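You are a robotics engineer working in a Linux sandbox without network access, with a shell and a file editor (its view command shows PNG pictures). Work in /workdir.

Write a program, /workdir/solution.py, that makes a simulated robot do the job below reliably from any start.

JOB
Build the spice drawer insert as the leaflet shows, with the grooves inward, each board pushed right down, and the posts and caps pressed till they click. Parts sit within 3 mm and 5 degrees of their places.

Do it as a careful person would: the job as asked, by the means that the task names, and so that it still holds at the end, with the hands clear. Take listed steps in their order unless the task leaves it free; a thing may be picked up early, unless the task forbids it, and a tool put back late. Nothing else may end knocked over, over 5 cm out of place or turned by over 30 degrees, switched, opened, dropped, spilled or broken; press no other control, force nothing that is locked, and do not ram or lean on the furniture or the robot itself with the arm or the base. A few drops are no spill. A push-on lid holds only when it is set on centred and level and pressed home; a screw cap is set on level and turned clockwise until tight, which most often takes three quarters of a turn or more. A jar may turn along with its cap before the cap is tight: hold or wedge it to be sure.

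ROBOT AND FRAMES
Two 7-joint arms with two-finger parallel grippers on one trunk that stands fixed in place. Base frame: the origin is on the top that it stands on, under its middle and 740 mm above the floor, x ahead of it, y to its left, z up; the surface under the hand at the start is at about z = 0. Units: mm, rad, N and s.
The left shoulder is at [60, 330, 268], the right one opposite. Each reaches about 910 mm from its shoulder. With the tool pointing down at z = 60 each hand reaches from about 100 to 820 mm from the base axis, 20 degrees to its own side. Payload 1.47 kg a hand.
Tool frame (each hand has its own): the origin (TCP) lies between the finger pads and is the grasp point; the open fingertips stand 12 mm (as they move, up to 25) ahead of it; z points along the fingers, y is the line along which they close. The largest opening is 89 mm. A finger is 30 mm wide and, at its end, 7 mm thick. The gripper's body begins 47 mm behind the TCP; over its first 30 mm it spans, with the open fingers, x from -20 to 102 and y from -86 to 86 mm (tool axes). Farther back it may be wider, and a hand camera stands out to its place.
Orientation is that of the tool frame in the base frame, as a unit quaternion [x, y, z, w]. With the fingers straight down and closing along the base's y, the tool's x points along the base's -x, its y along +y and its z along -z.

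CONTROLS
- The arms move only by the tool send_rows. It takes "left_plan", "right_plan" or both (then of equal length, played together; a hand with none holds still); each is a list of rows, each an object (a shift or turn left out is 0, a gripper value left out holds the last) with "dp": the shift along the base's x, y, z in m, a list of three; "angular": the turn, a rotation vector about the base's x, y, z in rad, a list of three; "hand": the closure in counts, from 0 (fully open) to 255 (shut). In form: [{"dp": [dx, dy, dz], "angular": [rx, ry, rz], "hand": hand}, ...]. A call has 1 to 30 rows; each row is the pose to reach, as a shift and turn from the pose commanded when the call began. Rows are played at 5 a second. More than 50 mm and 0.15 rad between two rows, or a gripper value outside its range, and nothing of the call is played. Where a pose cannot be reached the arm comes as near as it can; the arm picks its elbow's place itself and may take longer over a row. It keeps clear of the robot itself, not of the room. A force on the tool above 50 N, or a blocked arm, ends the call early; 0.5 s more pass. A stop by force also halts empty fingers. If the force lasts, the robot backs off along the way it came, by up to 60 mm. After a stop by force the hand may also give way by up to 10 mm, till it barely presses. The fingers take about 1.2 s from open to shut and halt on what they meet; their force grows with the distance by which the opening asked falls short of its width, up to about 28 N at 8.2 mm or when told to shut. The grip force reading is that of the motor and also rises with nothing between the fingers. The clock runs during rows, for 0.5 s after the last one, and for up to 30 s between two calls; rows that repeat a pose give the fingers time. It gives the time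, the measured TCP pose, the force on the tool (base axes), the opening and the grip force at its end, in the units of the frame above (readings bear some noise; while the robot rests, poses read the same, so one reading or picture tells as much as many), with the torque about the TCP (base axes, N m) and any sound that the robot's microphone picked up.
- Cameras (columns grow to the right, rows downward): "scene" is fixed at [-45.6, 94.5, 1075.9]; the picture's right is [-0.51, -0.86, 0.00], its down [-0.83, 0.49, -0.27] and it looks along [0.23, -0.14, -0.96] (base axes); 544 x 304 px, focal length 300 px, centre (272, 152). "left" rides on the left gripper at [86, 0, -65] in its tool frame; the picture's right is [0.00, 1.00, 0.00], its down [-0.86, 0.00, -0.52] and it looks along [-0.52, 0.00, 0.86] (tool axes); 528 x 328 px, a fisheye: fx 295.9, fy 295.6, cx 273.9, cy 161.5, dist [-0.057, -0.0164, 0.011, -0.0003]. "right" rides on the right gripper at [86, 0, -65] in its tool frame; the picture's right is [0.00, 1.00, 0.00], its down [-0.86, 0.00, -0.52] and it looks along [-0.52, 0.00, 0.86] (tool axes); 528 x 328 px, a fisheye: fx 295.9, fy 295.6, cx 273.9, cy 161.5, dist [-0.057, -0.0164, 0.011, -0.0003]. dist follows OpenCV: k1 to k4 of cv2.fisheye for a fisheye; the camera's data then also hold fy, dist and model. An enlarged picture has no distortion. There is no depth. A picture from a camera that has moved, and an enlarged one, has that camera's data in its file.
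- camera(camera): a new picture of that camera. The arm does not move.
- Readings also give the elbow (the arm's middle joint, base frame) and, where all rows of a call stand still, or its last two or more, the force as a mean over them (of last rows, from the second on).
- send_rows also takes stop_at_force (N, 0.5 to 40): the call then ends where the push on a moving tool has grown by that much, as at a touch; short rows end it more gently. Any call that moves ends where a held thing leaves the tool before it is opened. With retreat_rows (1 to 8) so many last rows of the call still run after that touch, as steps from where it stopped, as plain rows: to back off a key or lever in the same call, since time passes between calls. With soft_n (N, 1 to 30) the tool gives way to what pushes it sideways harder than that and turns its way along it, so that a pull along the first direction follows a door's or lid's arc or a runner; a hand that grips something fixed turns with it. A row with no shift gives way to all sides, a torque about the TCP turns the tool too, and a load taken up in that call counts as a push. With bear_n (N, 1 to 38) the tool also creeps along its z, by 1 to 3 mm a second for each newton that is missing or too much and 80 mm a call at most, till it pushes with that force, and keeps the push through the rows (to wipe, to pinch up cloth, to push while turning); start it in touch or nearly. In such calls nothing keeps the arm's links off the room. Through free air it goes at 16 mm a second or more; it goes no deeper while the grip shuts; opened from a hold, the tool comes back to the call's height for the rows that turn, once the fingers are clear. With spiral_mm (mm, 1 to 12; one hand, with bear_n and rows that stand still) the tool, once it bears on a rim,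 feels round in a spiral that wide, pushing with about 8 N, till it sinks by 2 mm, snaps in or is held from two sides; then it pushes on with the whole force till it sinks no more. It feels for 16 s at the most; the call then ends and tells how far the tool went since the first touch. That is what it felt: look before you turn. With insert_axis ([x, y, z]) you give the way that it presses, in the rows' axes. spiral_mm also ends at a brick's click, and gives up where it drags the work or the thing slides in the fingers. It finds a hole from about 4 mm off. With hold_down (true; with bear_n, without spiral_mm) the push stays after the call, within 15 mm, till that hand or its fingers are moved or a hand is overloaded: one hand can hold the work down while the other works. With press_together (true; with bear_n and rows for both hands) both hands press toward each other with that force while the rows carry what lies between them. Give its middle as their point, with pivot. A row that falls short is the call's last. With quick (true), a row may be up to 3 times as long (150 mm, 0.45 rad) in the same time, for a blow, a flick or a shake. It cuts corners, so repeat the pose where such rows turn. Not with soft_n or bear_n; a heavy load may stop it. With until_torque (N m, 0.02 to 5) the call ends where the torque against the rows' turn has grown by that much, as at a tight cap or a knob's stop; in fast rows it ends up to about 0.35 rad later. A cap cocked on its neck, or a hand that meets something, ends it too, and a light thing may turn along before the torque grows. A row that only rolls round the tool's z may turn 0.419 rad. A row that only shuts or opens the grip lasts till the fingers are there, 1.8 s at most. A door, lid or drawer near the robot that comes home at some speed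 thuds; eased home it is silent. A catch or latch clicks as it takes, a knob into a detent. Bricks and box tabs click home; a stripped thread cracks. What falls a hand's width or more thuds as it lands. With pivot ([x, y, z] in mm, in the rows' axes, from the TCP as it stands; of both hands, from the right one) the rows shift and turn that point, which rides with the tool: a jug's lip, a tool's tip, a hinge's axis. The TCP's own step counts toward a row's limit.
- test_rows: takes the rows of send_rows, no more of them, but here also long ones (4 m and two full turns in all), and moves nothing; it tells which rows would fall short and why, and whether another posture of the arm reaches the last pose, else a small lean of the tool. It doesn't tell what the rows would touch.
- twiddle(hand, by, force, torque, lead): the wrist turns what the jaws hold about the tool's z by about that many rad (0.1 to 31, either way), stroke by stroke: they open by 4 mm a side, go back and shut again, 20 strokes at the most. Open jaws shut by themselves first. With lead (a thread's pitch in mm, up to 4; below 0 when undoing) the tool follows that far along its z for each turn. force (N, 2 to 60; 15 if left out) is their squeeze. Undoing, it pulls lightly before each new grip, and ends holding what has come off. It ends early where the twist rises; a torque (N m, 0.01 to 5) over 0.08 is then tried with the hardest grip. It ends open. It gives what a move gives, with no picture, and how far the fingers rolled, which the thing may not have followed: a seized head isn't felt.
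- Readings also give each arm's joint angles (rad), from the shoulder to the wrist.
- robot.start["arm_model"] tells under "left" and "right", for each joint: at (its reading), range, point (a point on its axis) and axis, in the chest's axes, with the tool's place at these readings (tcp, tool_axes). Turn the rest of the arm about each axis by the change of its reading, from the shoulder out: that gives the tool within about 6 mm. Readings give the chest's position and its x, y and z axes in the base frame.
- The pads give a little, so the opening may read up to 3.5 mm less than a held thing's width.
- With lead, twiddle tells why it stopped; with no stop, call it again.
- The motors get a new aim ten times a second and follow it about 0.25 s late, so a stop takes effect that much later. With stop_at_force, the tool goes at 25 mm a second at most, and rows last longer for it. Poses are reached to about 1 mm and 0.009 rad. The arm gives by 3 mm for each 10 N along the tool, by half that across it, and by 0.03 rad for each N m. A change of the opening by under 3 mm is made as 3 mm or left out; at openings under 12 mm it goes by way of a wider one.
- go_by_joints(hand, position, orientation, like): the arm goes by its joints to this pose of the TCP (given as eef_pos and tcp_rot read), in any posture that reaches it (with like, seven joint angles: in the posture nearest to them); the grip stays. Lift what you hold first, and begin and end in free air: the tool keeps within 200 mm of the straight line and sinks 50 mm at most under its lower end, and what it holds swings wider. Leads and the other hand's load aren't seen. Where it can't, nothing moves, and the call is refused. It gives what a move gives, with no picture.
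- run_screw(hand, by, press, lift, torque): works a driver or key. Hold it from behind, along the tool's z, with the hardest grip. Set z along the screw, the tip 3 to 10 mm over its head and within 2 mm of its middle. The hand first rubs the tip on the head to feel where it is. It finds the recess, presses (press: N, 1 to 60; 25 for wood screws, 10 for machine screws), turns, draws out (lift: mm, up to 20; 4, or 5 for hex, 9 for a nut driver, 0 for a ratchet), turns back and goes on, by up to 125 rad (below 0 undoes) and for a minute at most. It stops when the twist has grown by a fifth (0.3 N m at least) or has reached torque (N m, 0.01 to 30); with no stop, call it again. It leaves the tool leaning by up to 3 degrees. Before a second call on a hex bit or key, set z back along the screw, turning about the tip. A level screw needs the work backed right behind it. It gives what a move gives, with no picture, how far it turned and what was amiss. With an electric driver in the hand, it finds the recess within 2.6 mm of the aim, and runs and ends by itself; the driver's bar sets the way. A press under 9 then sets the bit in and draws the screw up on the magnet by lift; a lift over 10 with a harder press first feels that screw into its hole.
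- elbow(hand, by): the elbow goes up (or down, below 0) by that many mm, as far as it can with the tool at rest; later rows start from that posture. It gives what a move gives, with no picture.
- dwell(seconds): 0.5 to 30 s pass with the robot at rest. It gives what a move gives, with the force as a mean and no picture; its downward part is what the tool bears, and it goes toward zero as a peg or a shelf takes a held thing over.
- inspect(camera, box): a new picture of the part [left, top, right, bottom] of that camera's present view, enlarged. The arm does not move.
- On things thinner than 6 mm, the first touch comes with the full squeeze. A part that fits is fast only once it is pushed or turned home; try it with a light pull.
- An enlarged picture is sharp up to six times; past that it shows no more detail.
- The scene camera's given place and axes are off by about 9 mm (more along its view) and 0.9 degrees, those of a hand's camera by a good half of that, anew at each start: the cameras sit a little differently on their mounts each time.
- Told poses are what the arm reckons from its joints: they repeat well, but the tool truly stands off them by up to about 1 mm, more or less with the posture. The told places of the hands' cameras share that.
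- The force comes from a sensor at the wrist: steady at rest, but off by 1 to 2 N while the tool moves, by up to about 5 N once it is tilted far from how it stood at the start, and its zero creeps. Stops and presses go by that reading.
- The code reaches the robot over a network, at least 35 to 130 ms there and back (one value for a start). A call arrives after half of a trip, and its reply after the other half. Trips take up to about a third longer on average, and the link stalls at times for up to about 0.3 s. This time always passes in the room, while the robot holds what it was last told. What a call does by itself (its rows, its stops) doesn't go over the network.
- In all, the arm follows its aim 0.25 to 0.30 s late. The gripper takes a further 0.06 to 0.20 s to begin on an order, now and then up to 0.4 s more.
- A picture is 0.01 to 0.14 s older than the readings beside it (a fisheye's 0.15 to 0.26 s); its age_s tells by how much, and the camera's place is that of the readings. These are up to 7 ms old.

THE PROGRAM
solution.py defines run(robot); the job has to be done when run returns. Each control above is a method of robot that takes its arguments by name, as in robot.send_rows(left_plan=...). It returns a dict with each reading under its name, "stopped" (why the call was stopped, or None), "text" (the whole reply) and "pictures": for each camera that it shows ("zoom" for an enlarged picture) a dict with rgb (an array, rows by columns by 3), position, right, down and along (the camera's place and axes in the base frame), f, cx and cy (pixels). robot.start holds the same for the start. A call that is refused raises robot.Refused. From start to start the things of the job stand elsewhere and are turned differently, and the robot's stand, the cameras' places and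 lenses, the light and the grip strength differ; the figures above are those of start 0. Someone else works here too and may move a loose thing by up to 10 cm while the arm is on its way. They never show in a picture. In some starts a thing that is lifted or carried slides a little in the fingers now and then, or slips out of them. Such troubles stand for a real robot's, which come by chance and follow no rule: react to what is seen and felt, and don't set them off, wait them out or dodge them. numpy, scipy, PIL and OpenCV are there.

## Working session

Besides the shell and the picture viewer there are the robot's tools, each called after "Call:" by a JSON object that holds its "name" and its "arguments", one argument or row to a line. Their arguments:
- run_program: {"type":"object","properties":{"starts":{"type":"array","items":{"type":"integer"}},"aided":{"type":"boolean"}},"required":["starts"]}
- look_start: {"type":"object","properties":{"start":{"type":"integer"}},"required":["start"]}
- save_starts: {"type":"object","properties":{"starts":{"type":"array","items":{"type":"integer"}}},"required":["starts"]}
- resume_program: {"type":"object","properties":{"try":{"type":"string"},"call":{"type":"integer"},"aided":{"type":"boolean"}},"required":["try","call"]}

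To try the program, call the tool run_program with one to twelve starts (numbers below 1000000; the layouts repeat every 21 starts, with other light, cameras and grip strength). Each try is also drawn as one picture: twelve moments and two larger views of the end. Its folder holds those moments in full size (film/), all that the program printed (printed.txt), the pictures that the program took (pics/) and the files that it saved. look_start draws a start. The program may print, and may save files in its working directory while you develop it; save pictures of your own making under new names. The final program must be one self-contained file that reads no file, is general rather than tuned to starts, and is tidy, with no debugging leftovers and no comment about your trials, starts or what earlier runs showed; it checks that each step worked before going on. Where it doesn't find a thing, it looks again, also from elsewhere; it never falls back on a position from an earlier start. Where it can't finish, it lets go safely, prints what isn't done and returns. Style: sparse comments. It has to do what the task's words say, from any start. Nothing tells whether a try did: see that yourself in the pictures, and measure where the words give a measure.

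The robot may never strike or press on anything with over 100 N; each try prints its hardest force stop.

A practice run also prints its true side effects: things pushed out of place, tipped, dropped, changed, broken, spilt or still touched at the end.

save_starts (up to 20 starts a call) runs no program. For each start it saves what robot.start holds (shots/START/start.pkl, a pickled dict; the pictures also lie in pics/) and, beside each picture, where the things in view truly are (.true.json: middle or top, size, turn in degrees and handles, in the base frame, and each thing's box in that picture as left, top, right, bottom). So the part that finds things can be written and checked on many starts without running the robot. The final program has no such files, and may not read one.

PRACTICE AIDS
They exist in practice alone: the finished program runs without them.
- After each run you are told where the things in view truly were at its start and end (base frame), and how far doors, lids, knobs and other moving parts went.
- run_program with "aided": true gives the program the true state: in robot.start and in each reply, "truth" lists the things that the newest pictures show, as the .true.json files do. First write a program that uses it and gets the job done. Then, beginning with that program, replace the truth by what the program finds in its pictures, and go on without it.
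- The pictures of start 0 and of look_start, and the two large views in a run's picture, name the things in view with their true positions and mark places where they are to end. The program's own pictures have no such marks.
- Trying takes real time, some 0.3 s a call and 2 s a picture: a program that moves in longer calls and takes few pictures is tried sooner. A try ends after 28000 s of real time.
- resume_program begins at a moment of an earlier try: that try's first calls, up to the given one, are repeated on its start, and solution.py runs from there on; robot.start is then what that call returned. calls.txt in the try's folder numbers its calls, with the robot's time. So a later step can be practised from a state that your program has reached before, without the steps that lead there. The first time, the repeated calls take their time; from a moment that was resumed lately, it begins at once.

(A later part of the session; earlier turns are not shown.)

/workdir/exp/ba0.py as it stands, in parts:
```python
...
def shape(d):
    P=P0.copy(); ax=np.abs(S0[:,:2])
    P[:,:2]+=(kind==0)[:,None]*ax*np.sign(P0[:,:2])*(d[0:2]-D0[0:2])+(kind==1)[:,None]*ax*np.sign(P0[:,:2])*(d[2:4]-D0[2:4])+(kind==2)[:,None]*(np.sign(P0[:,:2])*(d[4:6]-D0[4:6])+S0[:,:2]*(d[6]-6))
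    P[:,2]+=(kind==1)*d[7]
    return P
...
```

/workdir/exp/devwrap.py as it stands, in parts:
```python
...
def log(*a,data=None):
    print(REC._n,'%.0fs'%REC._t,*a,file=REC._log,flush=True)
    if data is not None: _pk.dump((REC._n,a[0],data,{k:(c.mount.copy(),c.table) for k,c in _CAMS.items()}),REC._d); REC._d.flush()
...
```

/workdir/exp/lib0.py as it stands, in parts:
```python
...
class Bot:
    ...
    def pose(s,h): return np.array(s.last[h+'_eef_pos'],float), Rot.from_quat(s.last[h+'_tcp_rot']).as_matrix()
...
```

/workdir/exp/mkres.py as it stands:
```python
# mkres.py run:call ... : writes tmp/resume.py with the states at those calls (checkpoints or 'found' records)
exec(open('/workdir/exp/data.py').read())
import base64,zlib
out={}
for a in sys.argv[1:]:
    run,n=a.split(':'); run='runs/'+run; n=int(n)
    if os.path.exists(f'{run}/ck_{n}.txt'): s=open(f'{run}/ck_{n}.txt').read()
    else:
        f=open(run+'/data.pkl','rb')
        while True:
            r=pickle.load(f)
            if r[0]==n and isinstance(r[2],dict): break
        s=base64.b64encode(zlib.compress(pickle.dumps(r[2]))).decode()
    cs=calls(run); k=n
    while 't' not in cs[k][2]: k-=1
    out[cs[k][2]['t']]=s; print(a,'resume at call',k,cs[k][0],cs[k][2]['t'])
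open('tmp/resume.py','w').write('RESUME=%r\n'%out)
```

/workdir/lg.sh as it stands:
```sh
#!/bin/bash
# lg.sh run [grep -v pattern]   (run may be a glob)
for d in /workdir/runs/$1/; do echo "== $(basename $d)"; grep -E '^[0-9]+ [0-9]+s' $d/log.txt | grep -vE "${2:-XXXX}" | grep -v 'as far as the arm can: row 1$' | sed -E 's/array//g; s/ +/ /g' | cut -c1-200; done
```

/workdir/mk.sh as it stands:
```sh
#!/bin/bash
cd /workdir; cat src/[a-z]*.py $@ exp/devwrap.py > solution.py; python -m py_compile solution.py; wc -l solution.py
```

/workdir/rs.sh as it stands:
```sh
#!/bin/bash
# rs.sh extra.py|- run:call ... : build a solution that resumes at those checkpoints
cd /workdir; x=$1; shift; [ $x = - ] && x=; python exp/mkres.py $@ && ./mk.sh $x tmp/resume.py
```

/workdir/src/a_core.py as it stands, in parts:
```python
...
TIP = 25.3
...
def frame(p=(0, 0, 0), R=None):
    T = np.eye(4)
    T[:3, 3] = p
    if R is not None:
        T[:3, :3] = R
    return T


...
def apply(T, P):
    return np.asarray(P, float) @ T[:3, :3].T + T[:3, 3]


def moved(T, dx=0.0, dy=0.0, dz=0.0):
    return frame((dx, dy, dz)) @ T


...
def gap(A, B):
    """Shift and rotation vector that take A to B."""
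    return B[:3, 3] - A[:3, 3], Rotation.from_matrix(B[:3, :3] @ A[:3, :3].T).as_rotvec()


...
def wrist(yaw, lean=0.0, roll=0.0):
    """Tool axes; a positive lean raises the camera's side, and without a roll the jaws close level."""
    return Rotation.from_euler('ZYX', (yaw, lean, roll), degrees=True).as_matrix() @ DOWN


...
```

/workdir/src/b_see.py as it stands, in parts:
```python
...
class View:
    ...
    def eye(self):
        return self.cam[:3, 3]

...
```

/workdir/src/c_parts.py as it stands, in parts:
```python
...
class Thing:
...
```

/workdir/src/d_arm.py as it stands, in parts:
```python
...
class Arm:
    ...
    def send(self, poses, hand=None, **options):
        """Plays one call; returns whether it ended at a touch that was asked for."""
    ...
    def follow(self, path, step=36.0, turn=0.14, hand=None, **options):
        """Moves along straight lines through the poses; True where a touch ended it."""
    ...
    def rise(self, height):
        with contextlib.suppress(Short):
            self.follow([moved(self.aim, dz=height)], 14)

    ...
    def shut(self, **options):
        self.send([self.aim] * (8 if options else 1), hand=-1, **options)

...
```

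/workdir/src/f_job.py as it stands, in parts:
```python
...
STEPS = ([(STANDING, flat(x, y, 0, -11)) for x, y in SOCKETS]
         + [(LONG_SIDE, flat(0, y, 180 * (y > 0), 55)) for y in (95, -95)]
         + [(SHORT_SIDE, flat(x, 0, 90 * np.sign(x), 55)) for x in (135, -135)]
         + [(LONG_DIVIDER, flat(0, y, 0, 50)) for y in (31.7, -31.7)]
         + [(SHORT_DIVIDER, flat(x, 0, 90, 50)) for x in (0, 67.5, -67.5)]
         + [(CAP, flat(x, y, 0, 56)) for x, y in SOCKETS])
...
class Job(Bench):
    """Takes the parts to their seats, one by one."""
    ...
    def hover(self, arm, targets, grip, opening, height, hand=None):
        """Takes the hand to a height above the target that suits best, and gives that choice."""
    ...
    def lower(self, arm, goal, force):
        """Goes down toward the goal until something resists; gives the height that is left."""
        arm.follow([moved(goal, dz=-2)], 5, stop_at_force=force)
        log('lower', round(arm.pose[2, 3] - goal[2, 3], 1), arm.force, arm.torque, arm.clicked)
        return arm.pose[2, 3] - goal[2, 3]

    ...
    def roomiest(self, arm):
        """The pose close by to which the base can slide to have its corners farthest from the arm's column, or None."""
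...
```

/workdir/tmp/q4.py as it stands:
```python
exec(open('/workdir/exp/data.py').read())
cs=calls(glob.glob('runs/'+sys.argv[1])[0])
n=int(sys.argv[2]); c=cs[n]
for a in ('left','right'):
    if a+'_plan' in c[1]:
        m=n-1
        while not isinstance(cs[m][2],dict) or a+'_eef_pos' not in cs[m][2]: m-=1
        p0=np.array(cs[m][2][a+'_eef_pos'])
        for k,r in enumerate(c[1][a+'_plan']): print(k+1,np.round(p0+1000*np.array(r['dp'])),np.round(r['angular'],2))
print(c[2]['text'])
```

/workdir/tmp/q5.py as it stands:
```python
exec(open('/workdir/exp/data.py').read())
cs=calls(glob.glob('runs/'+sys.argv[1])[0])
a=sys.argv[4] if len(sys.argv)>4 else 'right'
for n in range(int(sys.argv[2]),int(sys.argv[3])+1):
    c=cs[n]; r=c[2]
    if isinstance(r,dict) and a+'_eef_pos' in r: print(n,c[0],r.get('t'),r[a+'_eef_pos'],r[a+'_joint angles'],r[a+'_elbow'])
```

```bash
cd /workdir && python - <<'E'
import cv2,glob,numpy as np
fs=sorted(glob.glob('runs/051_start50/film/*.png')); print(fs)
ims=[cv2.imread(f) for f in fs[:6]]; print(ims[0].shape)
H,W=ims[0].shape[:2]
ims=[cv2.resize(i[int(H*.15):int(H*.95),int(W*.25):int(W*.8)],(520,420),interpolation=cv2.INTER_CUBIC) for i in ims]
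cv2.imwrite('tmp/s.png',np.vstack([np.hstack(ims[:3]),np.hstack(ims[3:])]))
E
python tmp/q5.py 051_start50 88 93; python tmp/q4.py 051_start50 91 | tail -8
```

```text
['runs/051_start50/film/00_102s.png', 'runs/051_start50/film/01_108s.png', 'runs/051_start50/film/02_108s.png', 'runs/051_start50/film/03_116s.png', 'runs/051_start50/film/04_123s.png', 'runs/051_start50/film/05_123s.png', 'runs/051_start50/film/06_131s.png', 'runs/051_start50/film/07_131s.png', 'runs/051_start50/film/08_139s.png', 'runs/051_start50/film/09_146s.png', 'runs/051_start50/film/10_146s.png', 'runs/051_start50/film/11_146s.png']
(400, 640, 3)
88 send_rows 106.6 [250.6, -189.0, 51.7] [0.232, -0.485, 0.548, 3.037, 0.461, 0.579, -0.19] [-41.0, -326.1, 547.9]
89 send_rows 108.1 [250.8, -188.7, 36.6] [0.222, -0.394, 0.567, 3.044, 0.463, 0.482, -0.185] [-16.0, -318.0, 556.0]
90 send_rows 109.3 [250.9, -188.5, 36.1] [0.222, -0.391, 0.567, 3.044, 0.461, 0.478, -0.185] [-15.0, -318.0, 556.0]
91 send_rows 111.9 [266.9, -173.2, 36.3] [0.159, -0.304, 0.606, 2.974, 0.391, 0.452, -0.133] [10.0, -308.1, 561.0]
92 send_rows 113.1 [266.5, -173.3, 66.3] [0.197, -0.459, 0.559, 2.958, 0.407, 0.621, -0.15] [-33.9, -320.1, 549.9]
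93 test_rows None [266.5, -173.3, 66.3] [0.197, -0.459, 0.559, 2.958, 0.407, 0.621, -0.15] [-33.9, -320.1, 549.9]
right_joint angles: [0.159, -0.304, 0.606, 2.974, 0.391, 0.452, -0.133]
right_elbow: [10.0, -308.1, 561.0]
right joints allow a turn about the tool's z of: [2.269, -4.014]
chest position: [0.1, -0.0, 268.0]
chest axes: [[1.0, 0.0, 0.0], [0.0, 1.0, 0.0], [0.0, 0.0, 1.0]]
head pan, tilt: [-0.194, 1.054]
stops so far: 1, the hardest at 61 N
stopped in row 11 (right hand): the force on the tool passed its limit at 61 N (the readings are from after the stop); the commanded pose is now the measured one
```

View /workdir/tmp/s.png

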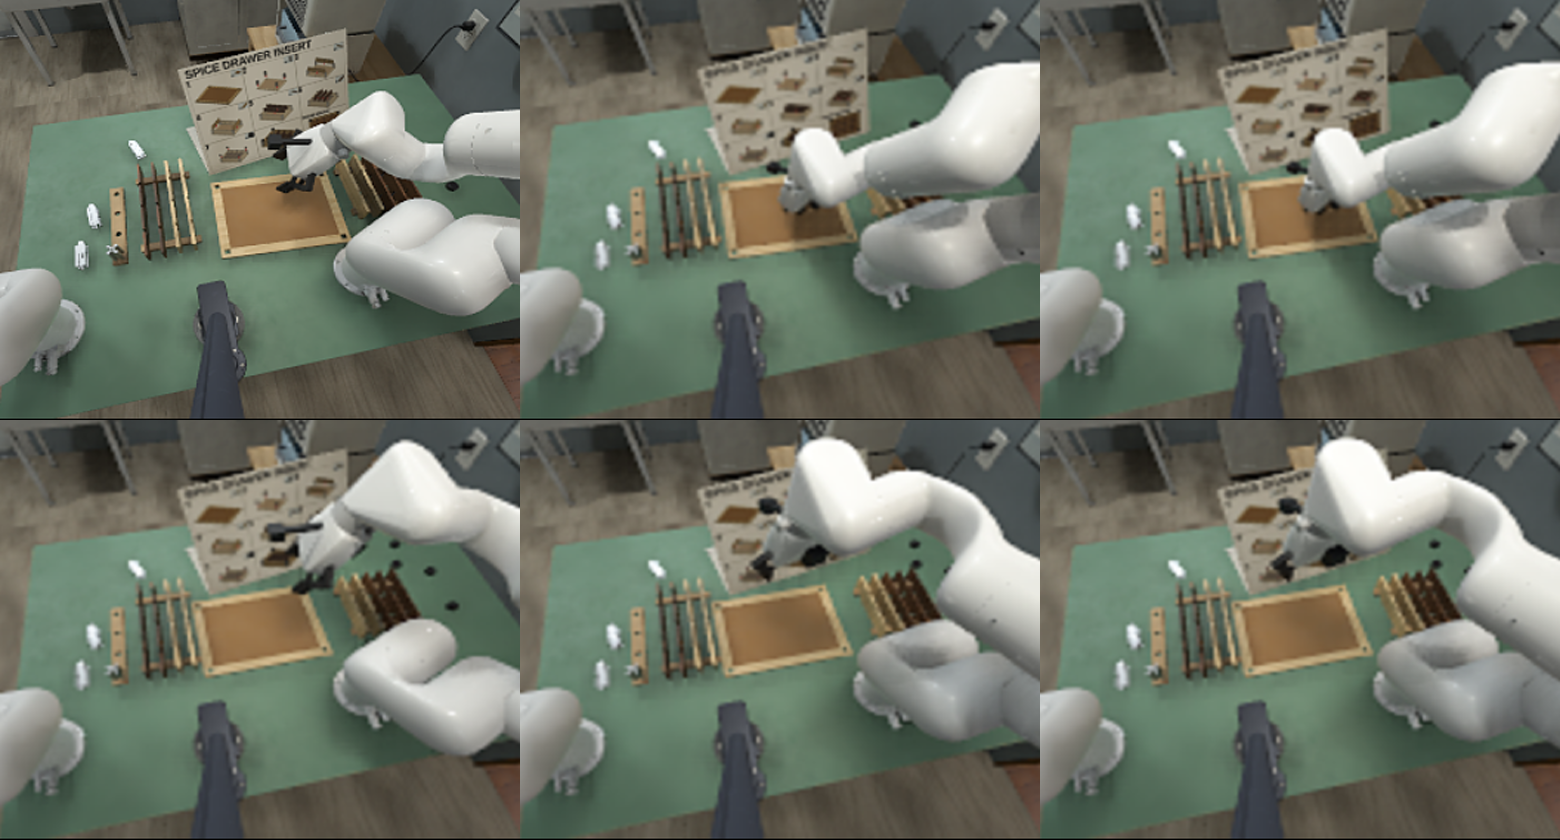

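```bash
cd /workdir && cat > exp/x_room2.py <<'E'

def _st(self):
    arm=self.right; goal=self.roomiest(arm); shift=gap(self.base,goal)[0]
    T=frame(apply(self.base,(0,0,TIP+3)),wrist(-150))
    T=self.hover(arm,[(0,T,None)],np.eye(4),0,12,0).tool
    arm.shut(); self.lower(arm,moved(T,dz=-6),3); arm.send([arm.aim]*3,bear_n=20)
    for k in range(7):
        try: arm.follow([moved(arm.aim,*(shift/7))],3,bear_n=20)
        except Trouble as e: log('T',e)
        r=arm.robot.camera(camera='scene')
        log('at',arm.pose[:3,3],arm.force,arm.joints,[(t['centre'],t['yaw']) for t in r['truth'] if 'base' in t['name']])
    arm.rise(30)
    self.fitted=[Thing(k,T) for k,T in STEPS]
Job.step=_st
Job.finish=lambda self: None
E
./rs.sh exp/x_room2.py 049_start50:84
```

```text
049_start50:84 resume at call 83 dwell 103.0
2261 solution.py
```

Call:
{"name": "resume_program", "arguments": {
  "try": "049_start50",
  "call": 83,
  "aided": true
}}

```text
start 50: the program ran to its end; ended at 118 s after 21 calls; force stops 3, the hardest at 58 N; side effects: none; picture: runs/054_start50/film.png
truly, at the start (base frame, mm): insert base middle [250.0, -188.0, 6.0], turned -93.0 degrees; long side middle [310.0, 55.0, 28.0], turned 0.0 degrees; short side middle [275.0, -380.0, 28.0], turned 0.0 degrees; long divider middle [310.0, 125.0, 25.0], turned 0.0 degrees; long side middle [310.0, 20.0, 28.0], turned 0.0 degrees; short side middle [275.0, -415.0, 28.0], turned -180.0 degrees; long divider middle [310.0, 90.0, 25.0], turned 0.0 degrees; short divider middle [275.0, -450.0, 25.0], turned 0.0 degrees; short divider middle [275.0, -485.0, 25.0], turned 0.0 degrees; short divider middle [275.0, -520.0, 25.0], turned 0.0 degrees; corner post middle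 [200.0, 190.0, 39.0], turned -90.0 degrees; post cap middle [237.0, -642.0, 8.0], turned -116.0 degrees; corner post middle [219.0, 272.0, 11.0], turned -13.0 degrees; post cap middle [361.0, -646.0, 8.0], turned 80.0 degrees; corner post middle [322.0, 245.0, 11.0], turned -6.0 degrees; post cap middle [404.0, -567.0, 8.0], turned -125.0 degrees
truly, at the end (base frame, mm): insert base middle [271.0, -145.0, 6.0], turned -89.0 degrees; long side middle [310.0, 55.0, 28.0], turned 0.0 degrees; short side middle [275.0, -380.0, 28.0], turned 0.0 degrees; long divider middle [310.0, 125.0, 25.0], turned 0.0 degrees; long side middle [310.0, 20.0, 28.0], turned 0.0 degrees; short side middle [275.0, -415.0, 28.0], turned -180.0 degrees; long divider middle [310.0, 90.0, 25.0], turned 0.0 degrees; short divider middle [275.0, -450.0, 25.0], turned 0.0 degrees; short divider middle [275.0, -485.0, 25.0], turned 0.0 degrees; short divider middle [275.0, -520.0, 25.0], turned 0.0 degrees; corner post middle [200.0, 190.0, 39.0], turned -90.0 degrees; corner post middle [219.0, 272.0, 11.0], turned -13.0 degrees; corner post middle [322.0, 245.0, 11.0], turned -6.0 degrees; post cap middle [404.0, -567.0, 8.0], turned -125.0 degrees; corner post middle [524.0, 131.0, 11.0], turned 7.0 degrees; spice insert leaflet middle [533.0, -235.0, 133.0], turned -79.0 degrees
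```

```bash
cd /workdir && ./lg.sh "054*"
```

```text
== 054_start50
84 0s STEP 0 post
84 0s room 89
89 108s lower 2.9 [-0.3 -0.3 0.5] [ 0.04 -0.04 -0.01] False
92 110s at [ 256.56 -183.06 35.7 ] [-1.7 -4.3 15.2] [ 0.2 -0.36 0.58 3.02 0.44 0.46 -0.17] [([261.0, -154.0, 6.0], -91.0)]
94 111s at [ 261.36 -177.46 35.8 ] [ 0.7 -2.3 18.5] [ 0.18 -0.33 0.59 3. 0.42 0.45 -0.16] [([265.0, -148.0, 6.0], -90.0)]
96 112s at [ 262.66 -176.16 36. ] [-8.3 -8.4 26.8] [ 0.18 -0.33 0.6 2.99 0.41 0.46 -0.15] [([266.0, -147.0, 6.0], -90.0)]
98 114s at [ 265.76 -173.26 36. ] [-5.1 -9.3 19.8] [ 0.16 -0.31 0.6 2.98 0.4 0.45 -0.13] [([269.0, -145.0, 6.0], -89.0)]
99 115s STOP stopped in row 2 (right hand): the force on the tool passed its limit at 50 N (the readings are from after the stop); the commanded pose is now the measured one
99 115s T stopped in row 2 (right hand): the force on the tool passed its limit at 50 N (the readings are from after the stop); the commanded pose is now the measured one
100 115s at [ 266.26 -172.76 35.9 ] [0.3 0.2 1. ] [ 0.16 -0.3 0.6 2.98 0.4 0.45 -0.14] [([269.0, -145.0, 6.0], -89.0)]
101 116s STOP stopped in row 2 (right hand): the force on the tool passed its limit at 58 N (the readings are from after the stop); the commanded pose is now the measured one
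101 116s T stopped in row 2 (right hand): the force on the tool passed its limit at 58 N (the readings are from after the stop); the commanded pose is now the measured one
102 116s at [ 266.86 -171.96 36.3 ] [ 0.2 -0.4 -0.3] [ 0.16 -0.3 0.6 2.97 0.39 0.45 -0.13] [([271.0, -145.0, 6.0], -89.0)]
103 117s STOP stopped in row 2 (right hand): the force on the tool passed its limit at 50 N (the readings are from after the stop); the commanded pose is now the measured one
103 117s T stopped in row 2 (right hand): the force on the tool passed its limit at 50 N (the readings are from after the stop); the commanded pose is now the measured one
104 117s at [ 267.26 -171.66 36. ] [ 0.2 -0.2 0. ] [ 0.16 -0.3 0.6 2.97 0.39 0.45 -0.13] [([271.0, -145.0, 6.0], -89.0)]
105 118s real 21 s, cpu 0 s
```

```bash
cd /workdir && wc -l src/*.py && grep -n "def " src/f_job.py
```

```text
   220 src/a_core.py
   276 src/b_see.py
   242 src/c_parts.py
   203 src/c_stray.py
   176 src/d_arm.py
    91 src/e_room.py
   957 src/f_job.py
  2165 total
19:    def __init__(self, robot):
24:    def busy(self):
27:    def boxes(self, base=None, but=None):
31:    def solids(self, but=None):
34:    def relief(self, but=None):
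37:    def go(self, arm, T, hand=None):
45:    def above(self, arm, T, height, hand, least):
51:    def travel(self, arm, T, hand=None, relief=None):
63:    def way(self, arm, T, opening, load, relief, lead=(), then=()):
83:    def approach(self, arm, T, opening, load, relief, lead=()):
90:    def home(self, arm):
98:    def park(self, arm):
106:    def wake(self):
113:    def visit(self, arm, T, relief):
118:    def tour(self, arm, poses, insist=False):
135:    def survey(self, turn):
139:    def get_to_know(self, turn):
159:    def ring(self, point, turn):
165:    def overlook(self, arm, turn):
170:    def missing(self):
174:    def take_stock(self, turn):
192:    def seek(self, views):
210:    def fit_base(self, views, T, reaches):
218:    def find_base(self, views):
234:    def floor(self, kind, T):
240:    def inland(self, point, shift):
246:    def ground_at(self, T, reach):
250:    def note(self, views, boards=()):
267:    def track(self, view):
280:    def examine(self, arm, thing):
310:    def __init__(self, arm, goal):
321:    def tool(self, state):
326:    def move(self, *states):
330:    def bears(self, end):
336:    def probe(self, end, aside, down, strides):
352:    def abut(self):
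363:    def run(self):
400:    def __init__(self, robot):
404:    def ranked(self, arm, relief, items, grip, opening):
410:    def holds(self, arm, relief, sources, grasp):
417:    def mark(arm, grasp):
420:    def plan(self, things, targets):
451:    def lifted(thing):
454:    def choose(self, kind, targets):
466:    def pick(self, kind, targets):
496:    def grasp(self, arm, thing, grasp, **options):
513:    def touch(self, arm, thing, points, depth, shift=(0, 0, 0)):
529:    def ways_out(self, thing, headings, lengths):
547:    def drag(self, thing):
582:    def room(point, relief):
588:    def hover(self, arm, targets, grip, opening, height, hand=None):
602:    def bring(self, arm, targets, height):
606:    def seats(self, kind, seat):
609:    def spots(self, kind, near_to, count, cork=True):
619:    def places(self, kind, near_to):
624:    def align(self, arm, seat, height):
647:    def lower(self, arm, goal, force):
653:    def rub(self, arm, middle, radius, start):
659:    def sink(self, arm, kind, goal):
671:    def slide(self, arm, goal, axes):
684:    def yielded(self, arm, dz, drift=np.zeros(2)):
689:    def press(self, arm, force, lowest):
703:    def release(self, arm, height=70):
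711:    def put_down(self, arm, targets=None):
726:    def hand_over(self, giver):
746:    def recover(self, thing):
755:    def stand_post(self):
761:    def level(self, arm):
781:    def fitting(self, arm, thing):
789:    def fit_board(self, kind, seat):
803:    def fit_small(self, kind, seat):
823:    def press_home(self, thing):
844:    def roomiest(self, arm):
850:        def worth(T):
854:        def clear(T):
863:    def make_room(self, arm):
885:    def withdraw(self):
893:    def persist(self, action):
914:    def step(self):
928:    def undone(self):
931:    def build(self):
940:    def finish(self):
950:def run(robot):
```

```bash
cd /workdir && cat src/a_core.py src/d_arm.py
```

```text
"""Builds the spice drawer insert: posts, sides, dividers and caps, in the leaflet's order."""
import collections
import contextlib
import copy
import functools
import itertools

import cv2
import numpy as np
from scipy.ndimage import gaussian_filter1d
from scipy.spatial.transform import Rotation

DOWN = np.diag([-1.0, 1.0, -1.0])
LENS = np.array([[0.0, -0.8561, -0.5168, 86.2], [1.0, 0.0, 0.0, 0.0],
                 [0.0, -0.5168, 0.8561, -64.6], [0.0, 0.0, 0.0, 1.0]])
MOUNT_PRIOR = (0.5, 0.5, 0.5, 0.25, 0.25, 0.25)
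TIP = 25.3
TABLE = (-104, 684, -774, 410)
COLUMN = (60, 330)


class Trouble(Exception):
    """A step did not go as planned."""


class Short(Trouble):
    """An arm could not follow its path."""


class Lost(Trouble):
    """A part is not where it was last seen."""


class Stuck(Lost):
    """No part of a kind can be taken."""


# ---------------------------------------------------------------- geometry

def rot(axis, deg):
    return Rotation.from_euler(axis, deg, degrees=True).as_matrix()


def frame(p=(0, 0, 0), R=None):
    T = np.eye(4)
    T[:3, 3] = p
    if R is not None:
        T[:3, :3] = R
    return T


def flat(x, y, yaw=0.0, z=0.0):
    return frame((x, y, z), rot('z', yaw))


def inv(T):
    return frame(-T[:3, :3].T @ T[:3, 3], T[:3, :3].T)


def apply(T, P):
    return np.asarray(P, float) @ T[:3, :3].T + T[:3, 3]


def moved(T, dx=0.0, dy=0.0, dz=0.0):
    return frame((dx, dy, dz)) @ T


def at_height(T, z):
    return moved(T, dz=z - T[2, 3])


def twist(v):
    """Frame from a shift in mm and a rotation vector in mrad."""
    return frame(v[:3], Rotation.from_rotvec(np.asarray(v[3:6]) / 1000).as_matrix())


def gap(A, B):
    """Shift and rotation vector that take A to B."""
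    return B[:3, 3] - A[:3, 3], Rotation.from_matrix(B[:3, :3] @ A[:3, :3].T).as_rotvec()


def near(A, B, mm, deg):
    d, w = gap(A, B)
    return norm(d) <= mm and norm(w) <= np.radians(deg)


def blend(A, B, t):
    d, w = gap(A, B)
    return frame(A[:3, 3] + t * d, Rotation.from_rotvec(t * w).as_matrix() @ A[:3, :3])


def nudged(T, v):
    """T shifted by v[:3] and turned about its own origin by the rotation vector v[3:]."""
    return frame(T[:3, 3] + v[:3], Rotation.from_rotvec(v[3:]).as_matrix() @ T[:3, :3])


def fill(path, step, turn):
    """Poses along a path, after its first one, at most a step and a turn apart."""
    poses = []
    for A, B in zip(path, path[1:]):
        d, w = gap(A, B)
        n = int(np.ceil(max(norm(d) / step, norm(w) / turn) - 1e-6))
        poses += [blend(A, B, k / n) for k in range(1, n + 1)]
    return poses


def thinned(path, n):
    return [path[k] for k in np.unique(np.linspace(0, len(path) - 1, n).round().astype(int))]


def norm(v):
    return np.linalg.norm(v, axis=-1)


def wrap(deg, period=360.0):
    return (deg + period / 2) % period - period / 2


def yaw_of(T):
    return np.degrees(np.arctan2(T[1, 0], T[0, 0]))


def wrist(yaw, lean=0.0, roll=0.0):
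    """Tool axes; a positive lean raises the camera's side, and without a roll the jaws close level."""
    return Rotation.from_euler('ZYX', (yaw, lean, roll), degrees=True).as_matrix() @ DOWN


def wrist_angles(T):
    R = T[:3, :3] @ DOWN
    yaw = np.degrees(np.arctan2(-R[0, 1], R[1, 1]) if abs(R[2, 1]) < abs(R[2, 0]) else np.arctan2(R[1, 0], R[0, 0]))
    R = rot('z', -yaw) @ R
    return np.r_[yaw, np.degrees(np.arctan2(-R[(2, 1), (0, 2)], R[(0, 1), (0, 1)]))]


def eye_pose(eye, yaw, lean):
    R = wrist(yaw, lean)
    return frame(np.asarray(eye, float) - R @ LENS[:3, 3], R)


def view_pose(point, dist, yaw, lean, above=6.0):
    """Tool pose from which the point shows a little above the picture's middle."""
    R = wrist(yaw, lean)
    a = np.radians(above)
    return frame(np.asarray(point, float) - R @ apply(LENS, (0, -dist * np.sin(a), dist * np.cos(a))), R)


def within(T, P, a, b):
    q = apply(inv(T), P)
    return (np.abs(q[..., 0]) < a) & (np.abs(q[..., 1]) < b)


def box(lo, hi):
    lo, hi = np.array(lo, float), np.array(hi, float)
    return frame((lo + hi) / 2), np.abs(hi - lo) / 2


def posed(T, boxes):
    return [(T @ B, half) for B, half in boxes]


def skin(boxes, step):
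    """Points on the faces of the boxes."""
    points = []
    for T, half in boxes:
        P = np.stack(np.meshgrid(*(np.linspace(-h, h, int(2 * h / step) + 2) for h in half)), -1).reshape(-1, 3)
        points.append(apply(T, P[(np.abs(P) > half - 1e-6).any(1)]))
    return np.concatenate(points)


def inside(P, boxes, grow=0.0):
    """Which points lie in one of the boxes."""
    out = np.zeros(P.shape[:-1], bool)
    for T, half in boxes:
        out |= (np.abs(apply(inv(T), P)) < half + grow).all(-1)
    return out


def hidden(eye, P, boxes, grow=0.0):
    """Which points lie behind one of the boxes as seen from the eye."""
    out = np.zeros(P.shape[:-1], bool)
    for T, half in boxes:
        o = (eye - T[:3, 3]) @ T[:3, :3]
        d = (P - eye) @ T[:3, :3]
        d = np.where(np.abs(d) < 1e-9, 1e-9, d)
        a, b = (-half - grow - o) / d, (half + grow - o) / d
        near, far = np.minimum(a, b).max(-1), np.maximum(a, b).min(-1)
        out |= (near < far) & (far > 0) & (near < 1)
    return out


def tip_reach(width):
    return float(np.interp(width, [0, 25, 47, 68, 89], [24.6, TIP, 23.6, 19.2, 12.3]))


def finger_boxes(width):
    tip, y, boxes = tip_reach(width), width / 2, []
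    for s in (1, -1):
        boxes += [box((-16.5, s * y, tip - 42), (16.5, s * (y + 7), tip)),
                  box((-8, s * y, tip - 42), (8, s * (y + 13), tip - 11)),
                  box((-17, s * y, tip - 62), (17, s * (y + 19), tip - 36)),
                  box((-17, s * y, tip - 95), (17, s * min(y + 53, 87), tip - 58))]
    return boxes


def hand_boxes(width):
    """The fingers, the gripper, its camera and the wrist."""
    return finger_boxes(width) + [box((-30, -56, -62), (30, 56, -35)), box((-41, -56, -152), (41, 56, -60)),
                                  box((-60, -25, -118), (-30, 25, -73)), box((38, -30, -125), (116, 30, -62)),
                                  box((60, -30, -62), (104, 30, -44)), box((-46, -46, -292), (46, 46, -150))]


@functools.lru_cache
def hand_points(width):
    boxes = hand_boxes(width)
    return np.r_[skin(boxes[:8], 7), skin(boxes[8:-1], 10), skin(boxes[-1:], 16)]


RING = np.array([rot('z', a) @ ((76, 0, -247) + rot('y', b) @ (52, 0, 0)) for a in range(0, 360, 8) for b in range(0, 360, 20)])


# ---------------------------------------------------------------- arms

class Arm:
    """One arm: keeps track of the commanded pose and turns paths into rows."""

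    def __init__(self, robot, name):
        self.robot, self.name = robot, name
        self.side = 1 if name == 'left' else -1
        self.shoulder = np.add(robot.start['chest position'], robot.start['arm_model'][name]['point'][0])
        self.camera = Camera()
        self.offset, self.looks = np.zeros(6), 0
        self.load, self.parked, self.clicked = None, False, False
        self.read(robot.start)
        self.aim = self.pose

    def read(self, reply):
        key = self.name + '_'
        self.reading = frame(reply[key + 'eef_pos'], Rotation.from_quat(reply[key + 'tcp_rot']).as_matrix())
        self.pose = nudged(self.reading, self.offset)
        self.force = np.array(reply[key + 'ft_force'], float)
        self.torque = np.array(reply[key + 'wrist_torque'], float)
        self.width = float(reply[key + 'grip_width'])
        self.joints = np.array(reply[key + 'joint angles'], float)
        self.elbow = np.array(reply[key + 'elbow'], float)
        snap, pop = (reply['text'].partition('heard')[2].rfind(sound) for sound in ('snap', 'pop'))
        self.clicked = self.clicked if snap == pop else snap > pop
        self.resting = False

    def rows(self, poses, hand=None):
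        rows = []
        for T in poses:
            d, w = gap(self.aim, T)
            rows.append({'dp': (d / 1000).tolist(), 'angular': w.tolist()})
            if hand is not None:
                rows[-1]['hand'] = round(float(np.clip((88.7 - hand) / 0.3495, 0, 255)))
        return {self.name + '_plan': rows}

    def send(self, poses, hand=None, **options):
        """Plays one call; returns whether it ended at a touch that was asked for."""
        try:
            reply = self.robot.send_rows(**self.rows(poses, hand), **options)
        except self.robot.Refused as why:
            raise Trouble(f'a move was refused: {why}') from None
        self.read(reply)
        stop = reply['stopped'] or ''
        short = 'out of reach' in reply['text']
        self.aim = self.pose if stop or short or options.keys() & {'bear_n', 'soft_n'} else poses[-1]
        if self.load and ('left the tool' in stop or self.width < self.load.kind.width / 3):
            name, self.load = self.load.kind.name, None
            raise Lost(f'a {name} slipped out of the fingers')
        if 'left the tool' in stop:
            return self.follow(poses[-1:], 14, hand=hand)
        if short:
            raise Short(f'the {self.name} arm fell short')
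        if stop and 'as much as was asked' not in stop:
            raise Trouble(stop)
        return bool(stop)

    def follow(self, path, step=36.0, turn=0.14, hand=None, **options):
        """Moves along straight lines through the poses; True where a touch ended it."""
        poses = fill([self.aim] + list(path), step, turn) or [self.aim]
        for chunk in np.array_split(np.arange(len(poses)), -(-len(poses) // 22)):
            if self.send([poses[k] for k in chunk], hand, **options):
                return True
        d, w = gap(self.aim, self.pose)
        if norm(self.force) < 3:
            self.aim = blend(self.aim, self.pose, 1.0 if norm(d) > 2.5 or norm(w) > 0.02 else 0.25)
        return False

    def reaches(self, path, hand=None):
        """True if the arm can follow the path, False if it cannot take its last pose at all, else None."""
        try:
            text = self.robot.test_rows(**self.rows(path, hand))['text']
        except self.robot.Refused:
            return None
        return True if 'every row is in reach' in text else False if 'no clear posture' in text else None

    def points(self, T, opening):
        """Points on the hand and on the ring where the forearm may end: on the shoulder's side, unless the tool leans far."""
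        inward = np.cross(np.cross((0, 0, 1), apply(T, (0, 0, -247)) - self.shoulder), T[:3, 2]) @ T[:3, :3]
        ring = RING[(RING[:, :2] @ inward[:2] > -10 * norm(inward)) | (RING @ T[2, :3] < 247 * -T[2, 2] - 75)]
        return apply(T, np.r_[hand_points(round(opening)), ring])

    def rise(self, height):
        with contextlib.suppress(Short):
            self.follow([moved(self.aim, dz=height)], 14)

    def open_to(self, width):
        self.send([self.aim], hand=width)

    def shut(self, **options):
        self.send([self.aim] * (8 if options else 1), hand=-1, **options)

    def jump(self, T, like):
        """Goes by the joints to a pose in free air, in the posture nearest to the given one."""
        try:
            reply = self.robot.go_by_joints(hand=self.name, position=T[:3, 3].tolist(), like=list(like),
                                            orientation=Rotation.from_matrix(T[:3, :3]).as_quat().tolist())
        except self.robot.Refused:
            return False
        self.read(reply)
        self.aim = self.pose
        return not reply['stopped']

    def rest(self):
        if not self.resting:
            self.read(self.robot.dwell(seconds=0.5))
            self.resting = True

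    def look(self):
        """A picture at rest; it also ties the arm's readings to the frame in which the cameras are told."""
        self.rest()
        view = View(self.robot.camera(camera=self.name)['pictures'][self.name], self.camera, self.width)
        self.looks += 1
        change = (np.concatenate(gap(self.reading, view.tool)) - self.offset) / min(self.looks, 6)
        self.offset = self.offset + change
        self.pose, self.aim = view.tool, nudged(self.aim, change)
        return view

    def zoom(self, view, P, margin=8):
        """An enlarged picture of the part of the view that holds the points, or None."""
        uv = view.px(P)
        uv = uv[view.inside(uv, -margin)]
        if not len(uv):
            return None
        half = min(max(np.ptp(uv, axis=0).max() / 2 + margin, 36), 160)
        mid = np.clip((uv.min(0) + uv.max(0)) / 2, half, view.size - 1 - half)
        reply = self.robot.inspect(camera=self.name, box=[int(v) for v in (*(mid - half), *(mid + half))])
        return View(reply['pictures']['zoom'], self.camera, self.width)

    def bearing(self, T):
        """How far the wrist is turned from where the camera faces the shoulder, which is the end of its range."""
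        x, y = T[:2, 3] - self.shoulder[:2]
        return (wrist_angles(T)[0] - np.degrees(np.arctan2(y, x))) % 360

    def swing(self, A, B, delay=0.0):
        """Poses from A to B that keep off the arm's column and turn the wrist the way that its range allows.

        The delay is the share of the way, at each end, on which the tool doesn't turn.
        """
        angles, turn = wrist_angles(A), wrist_angles(B) - wrist_angles(A)
        (x0, y0), (x1, y1) = A[:2, 3] - self.shoulder[:2], B[:2, 3] - self.shoulder[:2]
        turn[0] = self.bearing(B) - self.bearing(A) + wrap(np.degrees(np.arctan2(y1, x1) - np.arctan2(y0, x0)))
        n = int(max(np.abs(turn).max() / 7 / (1 - 2 * delay), norm(B[:3, 3] - A[:3, 3]) / 30)) + 1
        poses = []
        for t in np.arange(1, n) / n:
            s = np.clip((t - delay) / (1 - 2 * delay), 0, 1)
            T = frame(blend(A, B, t)[:3, 3], wrist(*(angles + s * turn)))
            poses.append(self.outward(T, min(250, self.radius(A) + 10 * n * t, self.radius(B) + 10 * n * (1 - t))))
        return [A] + poses + [B]

    def radius(self, T):
        """How far the nearer of fingertips and wrist is from the column."""
        return norm(apply(T, ((0, 0, TIP), (0, 0, -247)))[:, :2] - self.shoulder[:2]).min()

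    def outward(self, T, radius):
        out = apply(T, (0, 0, -100))[:2] - self.shoulder[:2]
        return moved(T, *(out / norm(out) * max(0, radius - self.radius(T))))

    def strain(self, T):
        """A cost for how awkward the pose is; infinite where it is plainly out of reach."""
        out = apply(T, (0, 0, -247)) - self.shoulder
        twisted = abs(self.bearing(T) - 180)
        if norm(out) > 725 or norm(out[:2]) < 130 or twisted > 168:
            return np.inf
        folded = max(0, 260 - norm(out[:2])) / 40 + max(0, 235 - norm(out)) / 8
        return 0.5 * (twisted / 90) ** 3 + max(0, norm(out) - 620) / 25 + folded

    def wound(self):
        return bool((np.abs(self.joints[:5:2]) > (2.4, 1.75, 1.75)).any())

    def lift_elbow(self):
        if self.elbow[2] < 400:
            self.read(self.robot.elbow(hand=self.name, by=300))
```

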